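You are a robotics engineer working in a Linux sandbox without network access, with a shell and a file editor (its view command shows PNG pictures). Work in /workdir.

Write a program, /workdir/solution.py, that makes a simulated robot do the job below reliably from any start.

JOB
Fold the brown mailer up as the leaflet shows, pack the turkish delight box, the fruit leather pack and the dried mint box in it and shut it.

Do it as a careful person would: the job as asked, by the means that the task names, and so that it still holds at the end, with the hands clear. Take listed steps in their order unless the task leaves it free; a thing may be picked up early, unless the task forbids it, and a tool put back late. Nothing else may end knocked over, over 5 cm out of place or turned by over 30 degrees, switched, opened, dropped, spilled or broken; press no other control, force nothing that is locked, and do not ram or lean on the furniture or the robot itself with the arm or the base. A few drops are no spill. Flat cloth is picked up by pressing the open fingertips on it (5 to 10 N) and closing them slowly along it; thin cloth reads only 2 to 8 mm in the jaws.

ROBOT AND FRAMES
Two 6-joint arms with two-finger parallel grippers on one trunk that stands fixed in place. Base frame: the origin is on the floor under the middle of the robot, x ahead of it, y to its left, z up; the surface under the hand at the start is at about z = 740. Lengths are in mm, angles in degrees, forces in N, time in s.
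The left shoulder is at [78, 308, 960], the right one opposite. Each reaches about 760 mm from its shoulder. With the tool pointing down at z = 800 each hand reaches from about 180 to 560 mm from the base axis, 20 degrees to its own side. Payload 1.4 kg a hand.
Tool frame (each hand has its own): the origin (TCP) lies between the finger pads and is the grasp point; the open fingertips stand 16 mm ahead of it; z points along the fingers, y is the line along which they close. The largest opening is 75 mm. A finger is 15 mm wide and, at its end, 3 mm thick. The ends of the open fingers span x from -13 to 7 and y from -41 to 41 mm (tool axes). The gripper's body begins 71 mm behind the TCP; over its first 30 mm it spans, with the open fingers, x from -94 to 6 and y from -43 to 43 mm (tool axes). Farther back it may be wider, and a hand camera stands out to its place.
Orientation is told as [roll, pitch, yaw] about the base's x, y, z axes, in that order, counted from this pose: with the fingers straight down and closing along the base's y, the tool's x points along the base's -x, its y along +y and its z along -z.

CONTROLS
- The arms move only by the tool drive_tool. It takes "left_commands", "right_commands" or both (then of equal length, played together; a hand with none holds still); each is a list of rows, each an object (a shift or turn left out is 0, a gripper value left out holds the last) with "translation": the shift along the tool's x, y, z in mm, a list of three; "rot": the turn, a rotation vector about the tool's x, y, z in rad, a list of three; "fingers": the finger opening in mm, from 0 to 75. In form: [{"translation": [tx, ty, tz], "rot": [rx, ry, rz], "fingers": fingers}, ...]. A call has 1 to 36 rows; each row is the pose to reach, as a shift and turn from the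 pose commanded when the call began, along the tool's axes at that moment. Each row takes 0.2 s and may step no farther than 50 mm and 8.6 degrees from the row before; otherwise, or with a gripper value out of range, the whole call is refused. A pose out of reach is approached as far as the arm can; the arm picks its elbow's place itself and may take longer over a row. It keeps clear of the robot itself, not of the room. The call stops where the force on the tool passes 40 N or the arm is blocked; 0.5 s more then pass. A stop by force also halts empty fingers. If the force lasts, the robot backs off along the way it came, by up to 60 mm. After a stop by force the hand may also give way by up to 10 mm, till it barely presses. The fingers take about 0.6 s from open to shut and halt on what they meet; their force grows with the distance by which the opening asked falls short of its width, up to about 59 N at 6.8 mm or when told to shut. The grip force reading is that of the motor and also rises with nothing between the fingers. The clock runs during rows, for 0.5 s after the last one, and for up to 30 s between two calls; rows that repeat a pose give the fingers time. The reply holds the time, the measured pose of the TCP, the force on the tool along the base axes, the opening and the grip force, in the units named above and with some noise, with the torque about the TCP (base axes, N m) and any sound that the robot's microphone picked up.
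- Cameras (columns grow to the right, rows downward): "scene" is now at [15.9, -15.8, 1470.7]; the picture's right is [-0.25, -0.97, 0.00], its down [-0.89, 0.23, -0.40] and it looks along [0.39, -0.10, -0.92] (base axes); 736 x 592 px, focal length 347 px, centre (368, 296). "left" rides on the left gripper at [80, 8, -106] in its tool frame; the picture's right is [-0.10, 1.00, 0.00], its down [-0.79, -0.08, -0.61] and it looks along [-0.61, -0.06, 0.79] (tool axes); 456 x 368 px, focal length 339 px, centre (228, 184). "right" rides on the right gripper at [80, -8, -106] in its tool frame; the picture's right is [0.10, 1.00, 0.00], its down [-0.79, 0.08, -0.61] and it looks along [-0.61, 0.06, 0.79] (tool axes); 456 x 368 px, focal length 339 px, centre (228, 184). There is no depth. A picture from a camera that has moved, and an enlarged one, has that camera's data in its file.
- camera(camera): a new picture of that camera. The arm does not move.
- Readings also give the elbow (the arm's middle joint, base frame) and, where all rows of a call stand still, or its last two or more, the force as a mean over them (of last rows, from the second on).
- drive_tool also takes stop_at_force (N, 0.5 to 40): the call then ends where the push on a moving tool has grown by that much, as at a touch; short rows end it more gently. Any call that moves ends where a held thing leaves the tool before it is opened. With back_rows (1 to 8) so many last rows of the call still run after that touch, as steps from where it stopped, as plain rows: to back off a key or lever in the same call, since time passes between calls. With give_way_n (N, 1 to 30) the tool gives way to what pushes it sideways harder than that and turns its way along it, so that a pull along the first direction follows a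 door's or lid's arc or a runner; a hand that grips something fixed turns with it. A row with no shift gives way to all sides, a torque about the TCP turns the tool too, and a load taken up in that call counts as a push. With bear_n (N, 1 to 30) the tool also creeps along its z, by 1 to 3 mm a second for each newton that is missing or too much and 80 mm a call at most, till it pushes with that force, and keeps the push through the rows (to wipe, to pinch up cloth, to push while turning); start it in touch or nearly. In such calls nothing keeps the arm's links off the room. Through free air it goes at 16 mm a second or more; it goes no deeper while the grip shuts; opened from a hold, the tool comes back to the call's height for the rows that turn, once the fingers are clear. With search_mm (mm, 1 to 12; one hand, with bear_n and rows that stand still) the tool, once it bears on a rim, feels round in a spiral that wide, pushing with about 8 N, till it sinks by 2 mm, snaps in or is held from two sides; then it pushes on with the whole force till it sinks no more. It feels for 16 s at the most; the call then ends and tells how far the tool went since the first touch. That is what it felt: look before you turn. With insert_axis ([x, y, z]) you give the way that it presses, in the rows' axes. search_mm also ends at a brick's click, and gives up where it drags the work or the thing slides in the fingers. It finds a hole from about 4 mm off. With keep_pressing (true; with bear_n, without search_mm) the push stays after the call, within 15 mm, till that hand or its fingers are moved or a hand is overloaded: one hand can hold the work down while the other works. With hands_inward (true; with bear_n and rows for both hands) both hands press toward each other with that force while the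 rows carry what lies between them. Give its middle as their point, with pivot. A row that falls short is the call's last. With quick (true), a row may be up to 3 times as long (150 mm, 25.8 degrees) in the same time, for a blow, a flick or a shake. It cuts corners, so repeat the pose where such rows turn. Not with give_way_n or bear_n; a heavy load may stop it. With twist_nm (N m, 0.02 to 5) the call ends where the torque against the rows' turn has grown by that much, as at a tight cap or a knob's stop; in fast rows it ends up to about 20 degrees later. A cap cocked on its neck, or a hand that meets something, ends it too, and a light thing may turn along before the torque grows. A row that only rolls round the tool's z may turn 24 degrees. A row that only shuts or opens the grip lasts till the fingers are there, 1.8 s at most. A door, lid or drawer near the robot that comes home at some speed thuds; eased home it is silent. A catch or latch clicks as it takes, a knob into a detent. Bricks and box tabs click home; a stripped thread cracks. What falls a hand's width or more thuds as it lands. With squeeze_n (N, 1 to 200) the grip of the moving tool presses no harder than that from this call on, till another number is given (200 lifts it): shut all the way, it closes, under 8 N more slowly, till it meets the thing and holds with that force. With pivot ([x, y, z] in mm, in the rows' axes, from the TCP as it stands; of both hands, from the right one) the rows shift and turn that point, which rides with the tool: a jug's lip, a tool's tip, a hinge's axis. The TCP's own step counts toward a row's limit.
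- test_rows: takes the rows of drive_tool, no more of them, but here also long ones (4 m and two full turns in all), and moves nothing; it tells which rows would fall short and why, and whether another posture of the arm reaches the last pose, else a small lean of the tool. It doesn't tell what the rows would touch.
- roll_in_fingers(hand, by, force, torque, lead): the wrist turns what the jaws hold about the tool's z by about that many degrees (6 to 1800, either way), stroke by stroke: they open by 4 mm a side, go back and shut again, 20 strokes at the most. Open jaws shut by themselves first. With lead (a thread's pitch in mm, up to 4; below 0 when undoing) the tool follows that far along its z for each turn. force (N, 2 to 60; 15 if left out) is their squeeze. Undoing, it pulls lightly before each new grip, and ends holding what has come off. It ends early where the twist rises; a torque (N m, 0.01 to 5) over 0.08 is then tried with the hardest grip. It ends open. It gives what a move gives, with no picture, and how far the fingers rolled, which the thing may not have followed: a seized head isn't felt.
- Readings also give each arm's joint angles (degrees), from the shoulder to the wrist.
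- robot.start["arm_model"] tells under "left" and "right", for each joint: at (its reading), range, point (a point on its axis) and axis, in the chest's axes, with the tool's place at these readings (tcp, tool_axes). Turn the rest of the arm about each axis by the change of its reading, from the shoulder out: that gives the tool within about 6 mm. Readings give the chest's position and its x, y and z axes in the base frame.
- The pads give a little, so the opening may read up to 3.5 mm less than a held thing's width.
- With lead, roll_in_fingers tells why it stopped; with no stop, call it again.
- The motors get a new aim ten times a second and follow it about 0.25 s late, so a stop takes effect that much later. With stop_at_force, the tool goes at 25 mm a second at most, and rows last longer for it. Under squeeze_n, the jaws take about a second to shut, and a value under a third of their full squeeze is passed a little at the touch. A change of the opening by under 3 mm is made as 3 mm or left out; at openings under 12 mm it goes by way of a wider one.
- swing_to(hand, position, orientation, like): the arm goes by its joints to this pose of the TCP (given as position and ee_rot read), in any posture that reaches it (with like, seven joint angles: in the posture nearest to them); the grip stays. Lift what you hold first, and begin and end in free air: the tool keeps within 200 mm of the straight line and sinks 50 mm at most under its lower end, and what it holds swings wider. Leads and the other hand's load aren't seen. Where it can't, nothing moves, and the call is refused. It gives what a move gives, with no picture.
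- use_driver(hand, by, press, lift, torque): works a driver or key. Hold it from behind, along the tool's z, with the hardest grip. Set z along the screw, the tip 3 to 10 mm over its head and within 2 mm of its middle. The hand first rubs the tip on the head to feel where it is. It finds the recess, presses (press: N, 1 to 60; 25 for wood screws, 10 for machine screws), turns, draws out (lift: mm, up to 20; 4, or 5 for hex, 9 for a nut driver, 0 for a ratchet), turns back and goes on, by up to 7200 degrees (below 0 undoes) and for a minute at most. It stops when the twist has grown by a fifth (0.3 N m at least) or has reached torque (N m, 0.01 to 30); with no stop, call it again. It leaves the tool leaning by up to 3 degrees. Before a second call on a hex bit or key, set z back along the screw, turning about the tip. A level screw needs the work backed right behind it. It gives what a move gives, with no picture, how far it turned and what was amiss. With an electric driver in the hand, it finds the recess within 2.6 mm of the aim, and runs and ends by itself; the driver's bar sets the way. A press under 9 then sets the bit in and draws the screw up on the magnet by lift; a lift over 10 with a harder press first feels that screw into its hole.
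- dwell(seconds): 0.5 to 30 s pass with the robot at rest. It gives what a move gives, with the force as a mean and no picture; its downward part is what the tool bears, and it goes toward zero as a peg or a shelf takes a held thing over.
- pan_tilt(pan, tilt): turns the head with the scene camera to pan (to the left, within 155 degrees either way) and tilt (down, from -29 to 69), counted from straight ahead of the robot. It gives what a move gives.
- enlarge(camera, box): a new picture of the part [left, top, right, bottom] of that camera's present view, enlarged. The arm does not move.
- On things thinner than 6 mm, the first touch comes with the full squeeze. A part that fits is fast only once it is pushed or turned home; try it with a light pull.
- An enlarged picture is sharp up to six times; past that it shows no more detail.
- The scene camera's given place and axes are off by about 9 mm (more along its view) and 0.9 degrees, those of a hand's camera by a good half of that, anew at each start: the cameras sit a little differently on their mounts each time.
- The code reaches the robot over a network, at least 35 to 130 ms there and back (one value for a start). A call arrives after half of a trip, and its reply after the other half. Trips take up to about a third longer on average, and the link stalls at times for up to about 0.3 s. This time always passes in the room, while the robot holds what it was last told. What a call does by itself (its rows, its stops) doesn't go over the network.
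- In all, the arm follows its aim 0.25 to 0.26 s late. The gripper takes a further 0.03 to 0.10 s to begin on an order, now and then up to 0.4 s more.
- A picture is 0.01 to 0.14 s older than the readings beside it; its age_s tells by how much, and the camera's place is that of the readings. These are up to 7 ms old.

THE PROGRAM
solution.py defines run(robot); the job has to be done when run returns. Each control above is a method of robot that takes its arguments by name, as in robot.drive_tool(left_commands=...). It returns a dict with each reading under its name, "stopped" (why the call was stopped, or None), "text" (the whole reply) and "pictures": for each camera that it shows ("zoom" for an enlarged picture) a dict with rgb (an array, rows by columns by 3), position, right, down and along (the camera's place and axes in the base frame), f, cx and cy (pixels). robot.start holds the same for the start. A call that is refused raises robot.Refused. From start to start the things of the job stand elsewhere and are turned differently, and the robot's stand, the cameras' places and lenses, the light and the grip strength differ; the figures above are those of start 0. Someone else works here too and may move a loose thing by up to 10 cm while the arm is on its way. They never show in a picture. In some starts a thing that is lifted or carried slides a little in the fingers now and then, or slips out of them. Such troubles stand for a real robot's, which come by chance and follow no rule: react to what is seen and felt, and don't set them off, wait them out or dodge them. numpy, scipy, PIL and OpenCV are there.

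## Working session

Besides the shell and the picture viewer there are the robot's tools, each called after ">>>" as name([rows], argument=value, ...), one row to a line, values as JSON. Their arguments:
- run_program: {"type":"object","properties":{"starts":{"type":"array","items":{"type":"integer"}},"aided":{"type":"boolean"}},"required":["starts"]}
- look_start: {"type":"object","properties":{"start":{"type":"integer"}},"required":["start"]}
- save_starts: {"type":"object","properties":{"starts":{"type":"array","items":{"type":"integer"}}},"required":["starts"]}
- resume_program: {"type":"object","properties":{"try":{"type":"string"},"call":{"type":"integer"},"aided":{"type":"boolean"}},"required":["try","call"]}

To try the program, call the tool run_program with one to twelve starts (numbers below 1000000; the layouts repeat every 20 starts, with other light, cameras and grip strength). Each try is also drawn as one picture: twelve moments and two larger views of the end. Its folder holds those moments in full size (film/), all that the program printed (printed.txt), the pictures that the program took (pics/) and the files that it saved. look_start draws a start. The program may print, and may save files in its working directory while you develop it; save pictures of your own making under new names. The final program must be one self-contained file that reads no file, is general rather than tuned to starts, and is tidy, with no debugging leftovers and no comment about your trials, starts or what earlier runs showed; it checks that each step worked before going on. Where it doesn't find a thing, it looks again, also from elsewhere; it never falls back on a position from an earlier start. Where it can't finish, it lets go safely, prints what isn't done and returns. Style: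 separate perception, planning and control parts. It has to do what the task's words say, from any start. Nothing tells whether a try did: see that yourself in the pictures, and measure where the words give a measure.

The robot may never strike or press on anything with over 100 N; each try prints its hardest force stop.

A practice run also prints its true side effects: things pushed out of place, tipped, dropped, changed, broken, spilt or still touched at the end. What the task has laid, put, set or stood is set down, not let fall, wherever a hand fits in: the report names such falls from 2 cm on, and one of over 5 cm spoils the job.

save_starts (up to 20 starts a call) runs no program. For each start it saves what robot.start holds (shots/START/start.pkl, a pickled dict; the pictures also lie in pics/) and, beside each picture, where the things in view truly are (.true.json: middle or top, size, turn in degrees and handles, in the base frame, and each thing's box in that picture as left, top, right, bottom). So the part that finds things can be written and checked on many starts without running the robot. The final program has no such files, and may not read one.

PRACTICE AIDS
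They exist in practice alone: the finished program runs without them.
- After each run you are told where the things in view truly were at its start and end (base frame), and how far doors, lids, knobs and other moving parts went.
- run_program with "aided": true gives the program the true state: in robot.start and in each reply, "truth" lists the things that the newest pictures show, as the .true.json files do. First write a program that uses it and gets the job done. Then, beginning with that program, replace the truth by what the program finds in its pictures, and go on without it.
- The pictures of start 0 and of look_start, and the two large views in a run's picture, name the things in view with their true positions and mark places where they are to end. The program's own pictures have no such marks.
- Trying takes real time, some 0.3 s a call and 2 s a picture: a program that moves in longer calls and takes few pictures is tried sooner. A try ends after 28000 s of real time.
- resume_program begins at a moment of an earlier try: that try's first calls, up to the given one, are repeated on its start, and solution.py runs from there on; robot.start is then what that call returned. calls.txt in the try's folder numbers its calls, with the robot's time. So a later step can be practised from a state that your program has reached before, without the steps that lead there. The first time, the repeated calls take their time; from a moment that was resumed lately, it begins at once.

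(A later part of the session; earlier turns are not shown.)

```bash
cd /workdir; sed -n 1,270p dev/f_fold.py
```

```text
def lean(M,hand,side=0,back=0,camera='out'):
    """tool leaning to its own side and toward the robot by so many degrees"""
    s=SIDE[hand]; z=vec(-s*np.tan(np.radians(side)),np.tan(np.radians(back)),-1)
    return M.tool(z,(s,0,0) if camera=='out' else (0,-1,0))
def hold(A,M,hand,u,v,rot,force=14):
    A.move({hand:[M.way((u,v,130),rot,0),M.way((u,v,15))]})
    A.move({hand:[M.way((u,v,3)),M.way((u,v,3),force=(0,0,-force))]},step=10)
def padway(M,rot,grip,out):
    """ways for the end of the finger that lies toward out"""
    y=M.R.T@rot[:,1]; off=y*np.sign(y@out)*grip/2
    return (lambda p,force=(0,0,0): M.way(np.array(p)-off,rot,grip,force)),off
def lift_edge(A,M,h,hinge,out,length,rot,deg=44,push=5,across=1.3,grip=40):
    hinge=vec(*hinge,0); out=vec(*out,0); P=hinge+out*(length+10); W,off=padway(M,rot,grip,out)
    A.move({h:[W(P+20*UP)]})
    A.move({h:[W(P+2*UP),W(P+2*UP,-2*UP)]},step=6)
    z=(M.inv(A.tip(h))+off)[2]; E=hinge+out*(length-2)+z*UP
    A.move({h:[W(E,-2*UP-out*2.5),W(E,-2.5*UP-out*push)]},step=6)
    at=M.inv(A.tip(h))+off; print('  edge z',z.round(1),at,'off',((at-hinge)@out-length).round(1))
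    hinge=hinge+out*((at-hinge)@out-length)+at[2]*UP
    e=lambda a: cos(a)*out+sin(a)*UP; n=lambda a: cos(a)*UP-sin(a)*out
    A.move({h:[W(hinge+length*e(a),-push*e(a)+n(a)*across*min(1,a/12)) for a in np.arange(0,deg+1,4)]},step=10)
    return lambda: A.move({h:[W(hinge+length*e(deg)),W(hinge+length*e(deg)+15*out+10*UP)]},step=15)
def drag(A,D,M,G,force=7):
    pts={'left':(-125,0),'right':(125,0)}
    A.move({h:[M.way((*pts[h],130),lean(M,h,10,0,'front'),0),M.way((*pts[h],15))] for h in HANDS})
    A.move({h:[M.way((*pts[h],3)),M.way((*pts[h],3),force=(0,0,-force))] for h in HANDS},step=10)
    y0=np.degrees(np.arctan2(M.R[1,0],M.R[0,0])); y1=np.degrees(np.arctan2(G.R[1,0],G.R[0,0]))
    Fs=[Frame(*(M.o+(G.o-M.o)*t)[:2],y0+(y1-y0)*t) for t in np.linspace(0,1,6)[1:]]
    def f(h):
        d=unit(G.P(*pts[h],0)-M.P(*pts[h],0)); return d*force*.4-force*UP
    A.move({h:[Way(F.P(*pts[h],3),lean(F,h,10,0,'front'),0,f(h)) for F in Fs] for h in HANDS},step=15)
    A.move({h:[G.way((*pts[h],3)),G.way((*pts[h],130))] for h in HANDS},step=20)
    return D.look('dragged',half=200)
def pincer(A,M,h,edge,out,rot,deg=45,squeeze=10,press=25,D=None):
    """rot: upright orientation, closing along out"""
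    edge=vec(*edge,0); out=vec(*out,0); axis=M.R@np.cross(out,UP); sg=np.sign((M.R.T@rot[:,1])@out)
    def W(p,which,a,grip,force=(0,0,0),share=1,half=37.5):
        R=turn(axis,a)@rot
        return M.way(np.array(p)-which*sg*half*(M.R.T@R[:,1]),R,grip,force,share*which*sg*half)
    P=edge+6*out
    A.move({h:[W(P+60*UP,1,-8,75),W(P+15*UP,1,-8,75)]})
    A.move({h:[W(P+2*UP,1,-8,75),W(P+2*UP,1,-8,75,-2*UP)]},step=6)
    at=lambda which: M.inv(A.tip(h)+which*sg*A.width(h)/2*A.pose(h)[1][:,1])
    z=at(1)[2]; P=edge-6*out+z*UP
    A.move({h:[W(P,1,-8,75,-2*UP-3*out)]},step=6); P=at(1); print('  pad at',P-edge,z.round(1))
    Q=P-75*out+3*UP
    A.move({h:[W(P,1,-2,75,-4*UP),W(Q,-1,-2,75,-press*UP,0)]},step=12); print('  tips',at(1),at(-1),M.R.T@A.push(h))
    if D: D.look('pressed',hands=[])
    A.move({h:[W(Q,-1,-2,55,-press*UP,0)]},rest=4,squeeze_n=squeeze); print('  width',A.width(h))
    path=[W(Q,-1,-2,55,-press*UP,1,36)]
    for a in np.arange(2,deg+1,4):
        path.append(W(Q,-1,a,55,-press*UP,1,36))
        if D:
            A.move({h:path},step=10); path=[]; D.look(a,hands=[]); print('  tips',at(1),at(-1),A.width(h),A.reading[h+'_gripper_force']); a<20 and A.robot.enlarge(camera=h,box=[100,100,380,324])
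    if path: A.move({h:path},step=10)
    A.move({h:[W(Q,-1,deg,75),W(Q+40*UP,-1,deg,75),W(Q+100*UP,-1,0,75)]},step=20,squeeze_n=200)
def swing(A,M,h,H,out,rot,until,holder=None,down=28,squeeze=4,limit=20,stride=9,D=None):
    H=vec(*H); out=vec(*out,0); along=np.cross(UP,out); e=lambda a: cos(a)*out+sin(a)*UP; n=lambda a: cos(a)*UP-sin(a)*out
    for k in range(40):
        p=M.inv(A.tip(h))-H; a=np.degrees(np.arctan2(p@UP,p@out)); a+=360*(a<-90); r=np.hypot(p@UP,p@out)
        f=M.R.T@A.push(h); t=np.clip(f@n(a),0,limit)
        if D and k%2==0: D.look(f'a={a:.0f} r={r:.0f} t={f@n(a):.1f} c={-f@e(a):.1f}',hands=[])
        if a>until-2 or t>=limit: break
        b=min(a+stride,until); F=(t+.4)*n(b)-(squeeze+.15*t)*e(b)
        paths={h:[M.way(H+r*e(b),rot(b),0,F)]}
        if holder: paths[holder]=[A.goal[holder]._replace(force=M.R@(-(F@out)*out-down*UP))]
        A.move(paths,step=25)
    return a,r
Grasp=namedtuple('Grasp','hand panel point slant flip')
def grasp_pose(M,g):
    R,_=M.place(g.panel); z=turn(UP,g.slant)@-PANELS[g.panel].out
    return M.on(g.panel,vec(*g.point,0)),R@tool_axes(z,g.flip*np.cross(UP,z))
def scoop(A,M,g,tau,depth,D=None,gap=46,clear=8,angles=None):
    """pinch a panel whose edge stands a little off the table, bending it to tau"""
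    h=g.hand; out=M.axes@PANELS[g.panel].out; N=M.bent(angles or {g.panel:tau}); tip,rot=grasp_pose(N,g); z=rot[:,2]
    e=cos(tau)*out+sin(tau)*UP; n=cos(tau)*UP-sin(tau)*out
    E=M.on(g.panel,vec(*g.point,0)+depth*PANELS[g.panel].out); T=E-depth*e-(1.5+clear)*n
    W=lambda p,grip,f=(0,0,0): Way(p+n*grip/2,rot,grip,vec(*f))
    short=max(0,(743-T[2])/e[2]); T=T+short*e
    A.move({h:[W(T-80*z,gap),W(T-28*z,gap)]}); miss=A.goal[h].tip-A.tip(h); print('  miss',miss,'short',short)
    A.move({h:[W(T-14*z+miss,gap),W(T+miss,gap,2*z*(short>0))]},step=7)
    if D: D.look('scoop',hands=[h]); D.side(h)
    T=T+miss+(clear+4)*n; tip=tip+short*e
    A.move({h:[W(T,gap-2*clear-8),W(T+(tip-T)*.1,10),W(T+(tip-T)*.3,0),W(tip,0,-4*UP)]},step=8,rest=2)
    return N,g._replace(point=vec(*g.point)+short*PANELS[g.panel].out[:2])
def let_go(A,g,M,rest,gap=30):
    """ease the panel back to about where it stays, open, and draw off"""
    N=M.bent(rest if isinstance(rest,dict) else {g.panel:rest}); carry(A,g,between(M,N,4),2); release(A,g.hand,gap)
def release(A,h,gap=30,off=None):
    tip,rot=A.pose(h); A.move({h:[Way(tip,rot,0),Way(tip,rot,gap),Way(tip,rot,gap),Way(tip+55*(-rot[:,2] if off is None else off),rot,gap)]},step=15,squeeze_n=200)
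def carry(A,g,states,down=5,step=20):
    A.move({g.hand:[Way(*grasp_pose(M,g),0,-down*UP) for M in states]},step=step)
def between(M,N,n=8):
    return [Mailer(M.origin+(N.origin-M.origin)*t,M.yaw+(N.yaw-M.yaw)*t,{k:M.angle(k)+(N.angle(k)-M.angle(k))*t for k in PANELS}) for t in np.arange(1,n+1)/n]
def held(A,h):
    if not .8<A.width(h)<5: raise Failure(f'{h} holds nothing {A.width(h)}')
def grab(A,M,g,gap=34,down=3):
    h=g.hand; tip,rot=grasp_pose(M,g); z=-M.place(g.panel)[0]@PANELS[g.panel].out if 'wall' in g.panel else rot[:,2]
    A.move({h:[Way(tip-75*z,rot,gap),Way(tip-45*z,rot,gap)]},squeeze_n=200); miss=A.goal[h].tip-A.tip(h)
    A.move({h:[Way(tip+miss,rot,gap),Way(tip+miss,rot,0),Way(tip+miss,rot,0,-down*UP)]},step=15,rest=1); held(A,h)
def away(A,h,M,z=150):
    s=SIDE[h]; p=M.inv(A.goal[h].tip); A.move({h:[Way(M.at(p[0],p[1],max(p[2],z))),Way(vec(330,-s*300,930),M.tool((0,0,-1),(0,-1,0)))]})
def raised(M,z): return Mailer(M.origin+z*UP,M.yaw,M.angles)
def both(A,gs,states,downs,step=20):
    A.move({g.hand:[Way(*grasp_pose(M,g),0,-d*UP) for M in states] for g,d in zip(gs,downs)},step=step)
def overfold(A,M,g,to,force,squeeze,hold=5,D=None):
    """the tool keeps its lean and the panel pivots in a light grip"""
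    h=g.hand; rot=A.goal[h].rot; a0=M.angle(g.panel); W=lambda a,f: Way(grasp_pose(M.bent({g.panel:a}),g)[0],rot,0,-f*UP)
    A.move({h:[W(a0,force[0])]},step=10); A.move({h:[A.goal[h]]},rest=2,squeeze_n=squeeze)
    A.move({h:[W(a,f) for a,f in zip(np.linspace(a0,to,5),np.linspace(*force,5))]},step=8)
    A.robot.dwell(seconds=hold)
    if D: D.look('over',hands=[h])
    A.move({h:[W((a0+to)/2,force[0]*.6),W(a0,4)]},step=10)
def chain(h,t1,t2): return {h+' outer wall':t1,h+' wall top':t2,h+' inner wall':t2}
def park(A,h,M):
    s=SIDE[h]; tip,rot=A.goal[h][:2]; p=M.inv(tip)
    A.move({h:[Way(M.at(p[0],p[1],max(p[2],150)),rot),Way(vec(330,-s*290,910),tool_axes((0,0,-1),(-1,0,0)))]})
def anchor(A,M,h,u,slant):
    s=SIDE[h]; g=Grasp(h,'front wall',(s*u,-100),s*slant,-s); grab(A,M,g,down=8); return g
def front_ear(A,D,M,h,to=143):
    s=SIDE[h]; n=h+' front ear'; g=Grasp(h,n,(s*122,-97),-s*80,s); N=M.bent({n:8,'front wall':88})
    grab(A,N,g); N2=N.bent({n:to}); carry(A,g,between(N,N2,10),1); A.robot.dwell(seconds=6); D.look(n,hands=[h])
    let_go(A,g,N2,85,24)
def back_ear(A,D,M,an,h,to=120):
    s=SIDE[h]; n=h+' back ear'; g=Grasp(h,n,(s*120,85),-s*17,s)
    carry(A,an,[raised(M,58)],-1)
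    N,g=scoop(A,raised(M,34),g,55,22,gap=64,clear=14)
    N=raised(N,-34); both(A,[an,g],[N],[5,3])
    N2=N.bent({n:to}); carry(A,g,between(N,N2,6),4); A.robot.dwell(seconds=6); D.look(n,hands=[h])
    let_go(A,g,N2,72,24)
def side_wall(A,D,M,an,h,t1=86,t2=60):
    s=SIDE[h]; g=Grasp(h,h+' inner wall',(s*205,0),-s*15,s)
    carry(A,an,[raised(M,58)],-1)
    N,g=scoop(A,raised(M,50),g,55,22,gap=64,clear=14,angles=chain(h,5,25))
    N=raised(N,-50); both(A,[an,g],[N],[5,3]); release(A,an.hand); park(A,an.hand,M); D.look('side',hands=[h])
    for a,b in ((5,t2),(t1,(120-t1)/2)):
        N2=N.bent(chain(h,a,b)); carry(A,g,between(N,N2,6),3); N=N2; A.robot.dwell(seconds=4); D.look((a,b),hands=[h])
    let_go(A,g,N,chain(h,.63*(t1-12),.6*(t2-12)),24)
def upright(M,h,out=0,back=0):
    s=SIDE[h]; return M.tool(cos(back)*vec(-s*sin(out),0,-cos(out))+vec(0,sin(back),0),(0,-1,0))
def press_flat(A,D,M,h,u0,v,high,inner,low,side,down,hold=5):
    s=SIDE[h]; R=upright(M,h); W=lambda u,z,f=(0,0,0): M.way((s*(u0+u),v,z),R,0,f)
    A.move({h:[W(55,120),W(55,high)]})
    A.move({h:[W(25,high),W(0,high,(-s*side,0,0)),W(-inner,high,(-s*side*.9,0,-down*.5))]},step=15); D.look('in',hands=[h])
    A.move({h:[W(-inner,low,(-s*side*.3,0,-down))]},step=8); A.robot.dwell(seconds=hold); D.look('flat',hands=[h])
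    A.move({h:[W(-inner,high,(-s*side*.5,0,0)),W(-inner+15,high+15),W(15,80),W(15,130)]},step=20)
def outer_wall(A,D,M,an,h,v=-25):
    s=SIDE[h]; R=upright(M,h,40); W=lambda u,z,f=(0,0,0),R=R: M.way((s*u,v,z),R,0,f)
    carry(A,an,[raised(M,58)],-1)
    A.move({h:[W(270,130),W(230,22),W(160,20)]}); D.look('under',hands=[h])
    e=lambda a: vec(s*cos(a),0,sin(a)); n=lambda a: vec(-s*sin(a),0,cos(a)); H=vec(s*93.4,v,1.5)
    f=lambda a: .2*np.radians(.365*a+7.6)/.055*n(a)
    A.move({h:[W(145,22,f(30))],an.hand:[Way(*grasp_pose(M,an),0,-8*UP)]},step=12); D.look('down',hands=[h])
    S=np.arange(40,93,7.5)
    A.move({h:[M.way(H+52*e(a)-4.5*n(a),upright(M,h,40-(a-40)*.4),0,f(a)) for a in S],an.hand:[Way(*grasp_pose(M,an),0,-8*UP-M.axes@f(a)*vec(.5,.5,0)) for a in S]},step=15)
    A.robot.dwell(seconds=5); D.look('up',hands=[h])
    A.move({h:[M.way(H+52*e(55)-4.5*n(55),R,0),W(175,45),W(230,120)],an.hand:[Way(*grasp_pose(M,an),0,-8*UP)]},step=20)
def pin(A,M,h,u,v,R,force=6):
    z=M.axes.T@R[:,2]; P=vec(u,v,3)
    A.move({h:[M.way(P-130*z,R,0),M.way(P-20*z)]}); A.move({h:[M.way(P),M.way(P,force=(0,0,-force))]},step=10)
    return lambda: A.move({h:[M.way(P),M.way(P-130*z)]})
def back_wall(A,D,M,to=86):
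    n='left back ear'; g=Grasp('left',n,(-122,92),-9,-1)
    unpin=pin(A,M,'right',25,0,upright(M,'right',12,12))
    grab(A,M,g); N=M.bent({n:90}); carry(A,g,[N],3); N2=N.bent({'back wall':68}); carry(A,g,between(N,N2,6),4); A.robot.dwell(seconds=5); D.look('back 1',hands=['left'])
    let_go(A,g,N2,{'back wall':35,n:M.angle(n)},30); M=D.look('free',hands=[])
    g=Grasp('left',n,(-122,92),-45,-1); grab(A,M.bent({n:max(80,M.angle(n))}),g); unpin(); A.move({'right':[M.way((200,-30,190),upright(M,'right',30,28))]})
    N=M.bent({n:90}); carry(A,g,[N],3); N2=N.bent({'back wall':to}); carry(A,g,between(N,N2,6),6)
    return g,N2
def straddle(M,h,t1,r,tilt,grip,force=(0,0,0),back=28,v=0,off=0):
    """outer fingertip on the outer wall, r from its foot, the tool tilted outward from the wall"""
    s=SIDE[h]; e=lambda a: vec(s*cos(a),0,sin(a)); n=lambda a: vec(-s*sin(a),0,cos(a)); a=t1-tilt
    return M.way(vec(s*93.4,v,1.5)+r*e(t1)-(1.5+off)*n(t1)+grip/2*n(a),M.tool(-cos(back)*e(a)+vec(0,sin(back),0),(0,-1,0)),grip,force)
def roll_over(A,D,M,h):
    s=SIDE[h]; t=M.angle(h+' outer wall'); n=lambda a: vec(-s*sin(a),0,cos(a)); W=lambda *a,**k: straddle(M,h,*a,**k)
    P=W(t,50,25,54,off=8); z=M.axes@vec(s*cos(t-10),0,sin(t-10))
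    A.move({h:[P._replace(tip=P.tip+90*z+30*UP),P._replace(tip=P.tip+45*z)]}); D.look('near',hands=[h])
    A.move({h:[P,W(t,50,25,50)]},step=12); D.look('on',hands=[h]); D.side(h)
    A.move({h:[W(a,50,25,50,2*(a-t)/40*n(a)) for a in np.linspace(t,90,6)]},step=12); D.look('up',hands=[h]); D.side(h)
    A.move({h:[W(90,42,12,45,2*n(90)),W(90,34,4,34,2*n(90))]},step=8); D.look('down',hands=[h]); D.side(h)
    A.move({h:[W(90,30,0,22,n(90)),W(90,30,0,16)]},step=8,rest=1); D.look('ten',hands=[h]); D.side(h)
    A.move({h:[W(90,30,0,0,off=-5)]},step=8,rest=3); D.look('shut',hands=[h]); D.side(h)
PALM=vec(6,0,-87)
def outer_wall2(A,D,M,h,v=-25,lift=45):
    s=SIDE[h]; o=OTHER[h]; R=upright(M,h,40); W=lambda u,z,f=(0,0,0),R=R: M.way((s*u,v,z),R,0,f); G=A.goal[o]._replace(aside=0.)
    A.move({o:[G._replace(tip=G.tip+lift*UP,force=UP)]},step=15)
    A.move({h:[W(270,130),W(230,22),W(160,20)]}); D.look('under',hands=[h])
    e=lambda a: vec(s*cos(a),0,sin(a)); n=lambda a: vec(-s*sin(a),0,cos(a)); H=vec(s*93.4,v,1.5)
    f=lambda a: .2*np.radians(.365*a+7.6)/.055*n(a)
    A.move({h:[W(145,22,f(30))],o:[G._replace(force=-8*UP)]},step=12); D.look('down',hands=[h])
    S=np.arange(40,93,7.5)
    A.move({h:[M.way(H+52*e(a)-4.5*n(a),upright(M,h,40-(a-40)*.4),0,f(a)) for a in S],o:[G._replace(force=-8*UP-M.axes@f(a)*vec(.5,.5,0)) for a in S]},step=15)
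    A.robot.dwell(seconds=5); D.look('up',hands=[h])
    A.move({h:[M.way(H+52*e(55)-4.5*n(55),R,0),W(175,45),W(230,120)],o:[G._replace(force=-8*UP)]},step=20)
def soft(A,paths,**k):
    try: A.move(paths,**k)
    except Failure:
        if 'left the tool' not in A.reading['stopped']: raise
        A.move(paths,**k)
def roll_over(A,D,M,h,t):
    s=SIDE[h]; n=lambda a: vec(-s*sin(a),0,cos(a)); W=lambda *a,back=40,**k: straddle(M,h,*a,back=back,v=32,**k)
    P=W(t,50,25,54,off=8); z=M.axes@vec(s*cos(t-10),0,sin(t-10))
    A.move({h:[P._replace(tip=P.tip+90*z+30*UP),P._replace(tip=P.tip+45*z)]})
    A.move({h:[P,W(t,50,25,50)]},step=12); D.look('on',hands=[h])
    A.move({h:[W(a,50,25,50,1.2*(a-t)/40*n(a)) for a in np.linspace(t,90,6)]},step=12); D.look('up',hands=[h])
    A.move({h:[W(90,42,12,45,n(90),back=44),W(90,32,2,38,n(90),back=50)]},step=8); D.look('down',hands=[h])
    soft(A,{h:[W(90,32,0,10,back=50),W(90,32,0,10,back=50)._replace(grip=0)]},step=8,rest=8); D.look('shut',hands=[h])
def latch(A,D,M,h):
    def L(t):
        D.note(A.robot.enlarge(camera='scene',box=[250,200,500,400])); M=D.frame()
        print(t,[round(M.angle(h+' '+k),1) for k in ('outer wall','wall top','inner wall')],A.width(h),A.force(h),'palm',M.inv(A.tip(h)+A.pose(h)[1]@PALM),A.push(h)[2].round())
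    tip,rot=A.pose(h)
    A.move({h:[Way(tip,rot,13),Way(tip-7*UP,rot,13,-8*UP,PALM)]},step=5,rest=2); L('open')
    A.move({h:[Way(A.tip(h),rot,13,-14*UP,PALM)]},step=10,rest=1); L(14)
    A.move({h:[Way(A.tip(h),rot,0,-14*UP,PALM)]},rest=5,squeeze_n=3); L('light')
    for f in (24,30,34,35,36,36):
        A.move({h:[Way(A.tip(h)-UP,A.pose(h)[1],0,-f*UP,PALM)]},step=10,rest=6); L(f)
        if 'click' in A.reading['text']: break
    A.move({h:[Way(A.tip(h)+5*UP,A.pose(h)[1],0,-8*UP)]},step=15); L('off')
def chain(h,t1,t3): return {h+' outer wall':t1,h+' wall top':2+.1*t3,h+' inner wall':t3}
def raise_side(A,D,M,g):
    h=g.hand; o=OTHER[h]; s=SIDE[h]; G=A.goal[o]._replace(aside=0.); t0,t3=M.angle(h+' outer wall'),M.angle(h+' inner wall')
    n=lambda a: M.axes@vec(-s*sin(a),0,cos(a))
    def go(S):
        A.move({h:[Way(*grasp_pose(M.bent(chain(h,a,b)),g),0,f*n(a)) for a,b,f in S],o:[G._replace(force=-8*UP-f*n(a)) for a,b,f in S]},step=20)
    go([(a,t3+(8-t3)*(a-t0)/(90-t0),.8+1.6*a/90) for a in np.linspace(t0,90,8)[1:]]); A.robot.dwell(seconds=5); D.look('raised')
    go([(a,b,f) for a,b,f in zip(np.linspace(90,45,5),np.linspace(8,72,5),np.linspace(2,0,5))]); A.robot.dwell(seconds=3); D.look('bent')
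    go([(48,42,0)]); release(A,h,24)
def roll_over(A,D,M,h,t):
    s=SIDE[h]; n=lambda a: vec(-s*sin(a),0,cos(a)); W=lambda *a,back=40,**k: straddle(M,h,*a,back=back,v=32,**k)
    P=W(t,100,0,60,off=62); z=M.axes@vec(s*cos(t-10),0,sin(t-10))
    A.move({h:[P._replace(tip=P.tip+60*UP),P]})
    A.move({h:[W(t,92,10,60,off=25),W(t,70,20,56,off=10)]},step=12); D.look('swept',hands=[h])
    A.move({h:[W(t,50,25,54,off=5),W(t,50,25,50)]},step=12); D.look('on',hands=[h])
    A.move({h:[W(a,50,25,50,1.2*(a-t)/40*n(a)) for a in np.linspace(t,90,6)]},step=12); D.look('up',hands=[h])
    A.move({h:[W(90,42,12,45,n(90),back=44),W(90,32,2,38,n(90),back=50)]},step=8); D.look('down',hands=[h])
    soft(A,{h:[W(90,32,0,10,back=50),W(90,32,0,10,back=50)._replace(grip=0)]},step=8,rest=8); D.look('shut',hands=[h])
def roll_over(A,D,M,h,t):
    s=SIDE[h]; n=lambda a: vec(-s*sin(a),0,cos(a)); W=lambda *a,back=30,**k: straddle(M,h,*a,back=back,v=32,**k)
    H=vec(s*(93.4+72*cos(t)),32,1.5+72*sin(t))
    def inner(du,dz,el,grip=66,back=34): return M.way(H+vec(s*du,0,dz)-grip/2*n(el),M.tool(-cos(back)*vec(s*cos(el),0,sin(el))+vec(0,sin(back),0),(0,-1,0)),grip)
    A.move({h:[inner(30,100,50),inner(25,48,50)]})
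    A.move({h:[inner(-10,42,38),W(t+8,50,t+8-30,54,off=3)]},step=12); D.look('on',hands=[h])
    A.move({h:[W(a,50,min(25,a-30),50,1.5*(a-t)/40*n(a),back=30+10*(a-t)/(90-t)) for a in np.linspace(t+12,90,6)]},step=12); D.look('up',hands=[h])
    A.move({h:[W(90,42,12,45,n(90),back=44),W(90,32,2,38,n(90),back=50)]},step=8); D.look('down',hands=[h])
    soft(A,{h:[W(90,32,0,10,back=50),W(90,32,0,10,back=50)._replace(grip=0)]},step=8,rest=8); D.look('shut',hands=[h])
def item_grasp(h,c,yaw):
    best=None
    for flip in (0,180):
        e=vec(cos(yaw+flip),sin(yaw+flip),0)
        for lean in sorted(range(-44,45,2),key=abs):
            rot=tool_axes(-cos(lean)*UP+sin(lean)*e,e); m=min(joint_margin(h,vec(c[0],c[1],z),rot) for z in (743,800))
            if m>6:
                if best is None or abs(lean)-min(m,30)*.2<best[0]: best=(abs(lean)-min(m,30)*.2,rot,yaw+flip)
                break
    return best[1:]
def pack(A,D,M,name,floor,h='left'):
    t=D.T[name]; c=vec(*t['centre']); L,Wd,H=t['size']; rot,yaw=item_grasp(h,c,t['yaw']); low=max(5,H-14)
    P=vec(c[0],c[1],740+low); z=rot[:,2]
    A.move({h:[Way(P+110*UP,rot,75),Way(P+40*UP,rot,75)]}); miss=A.goal[h].tip-A.tip(h)
    A.move({h:[Way(P+miss,rot,75)]},step=15); A.move({h:[Way(P+miss,rot,0)]},rest=5,squeeze_n=14); w=A.width(h); print(name,'width',w,'miss',miss,A.tip(h)-P)
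    R=turn(UP,M.yaw+180-yaw)@rot; Q=M.at(0,2,floor+low)
    A.move({h:[Way(P+105*UP,rot,0),Way(M.at(0,-5,110),R,0),Way(M.at(0,2,max(floor+low+20,85)),R,0)]}); miss=(A.goal[h].tip-A.tip(h))*vec(1,1,0)
    A.move({h:[Way(Q+miss+15*UP,R,0)]},step=15); A.move({h:[Way(Q+miss,R,0,-3*UP)]},step=6,rest=1); D.look('in',hands=[h]); D.side(h)
    A.move({h:[Way(Q+miss,R,w+9),Way(Q+miss,R,w+9),Way(M.at(0,0,110)+miss,R,w+9)]},step=20,squeeze_n=200)
    return floor+H
def pack(A,D,M,name,floor,h='left'):
    t=D.T[name]; c=vec(*t['centre']); L,Wd,H=t['size']; rot,yaw=item_grasp(h,c,t['yaw']); low=H-12
    P=vec(c[0],c[1],740+low); z=rot[:,2]
    R=turn(M.axes[:,0],12)@turn(UP,M.yaw+180-yaw)@rot; via=Way(M.at(-240,-15,120),R,0)
```

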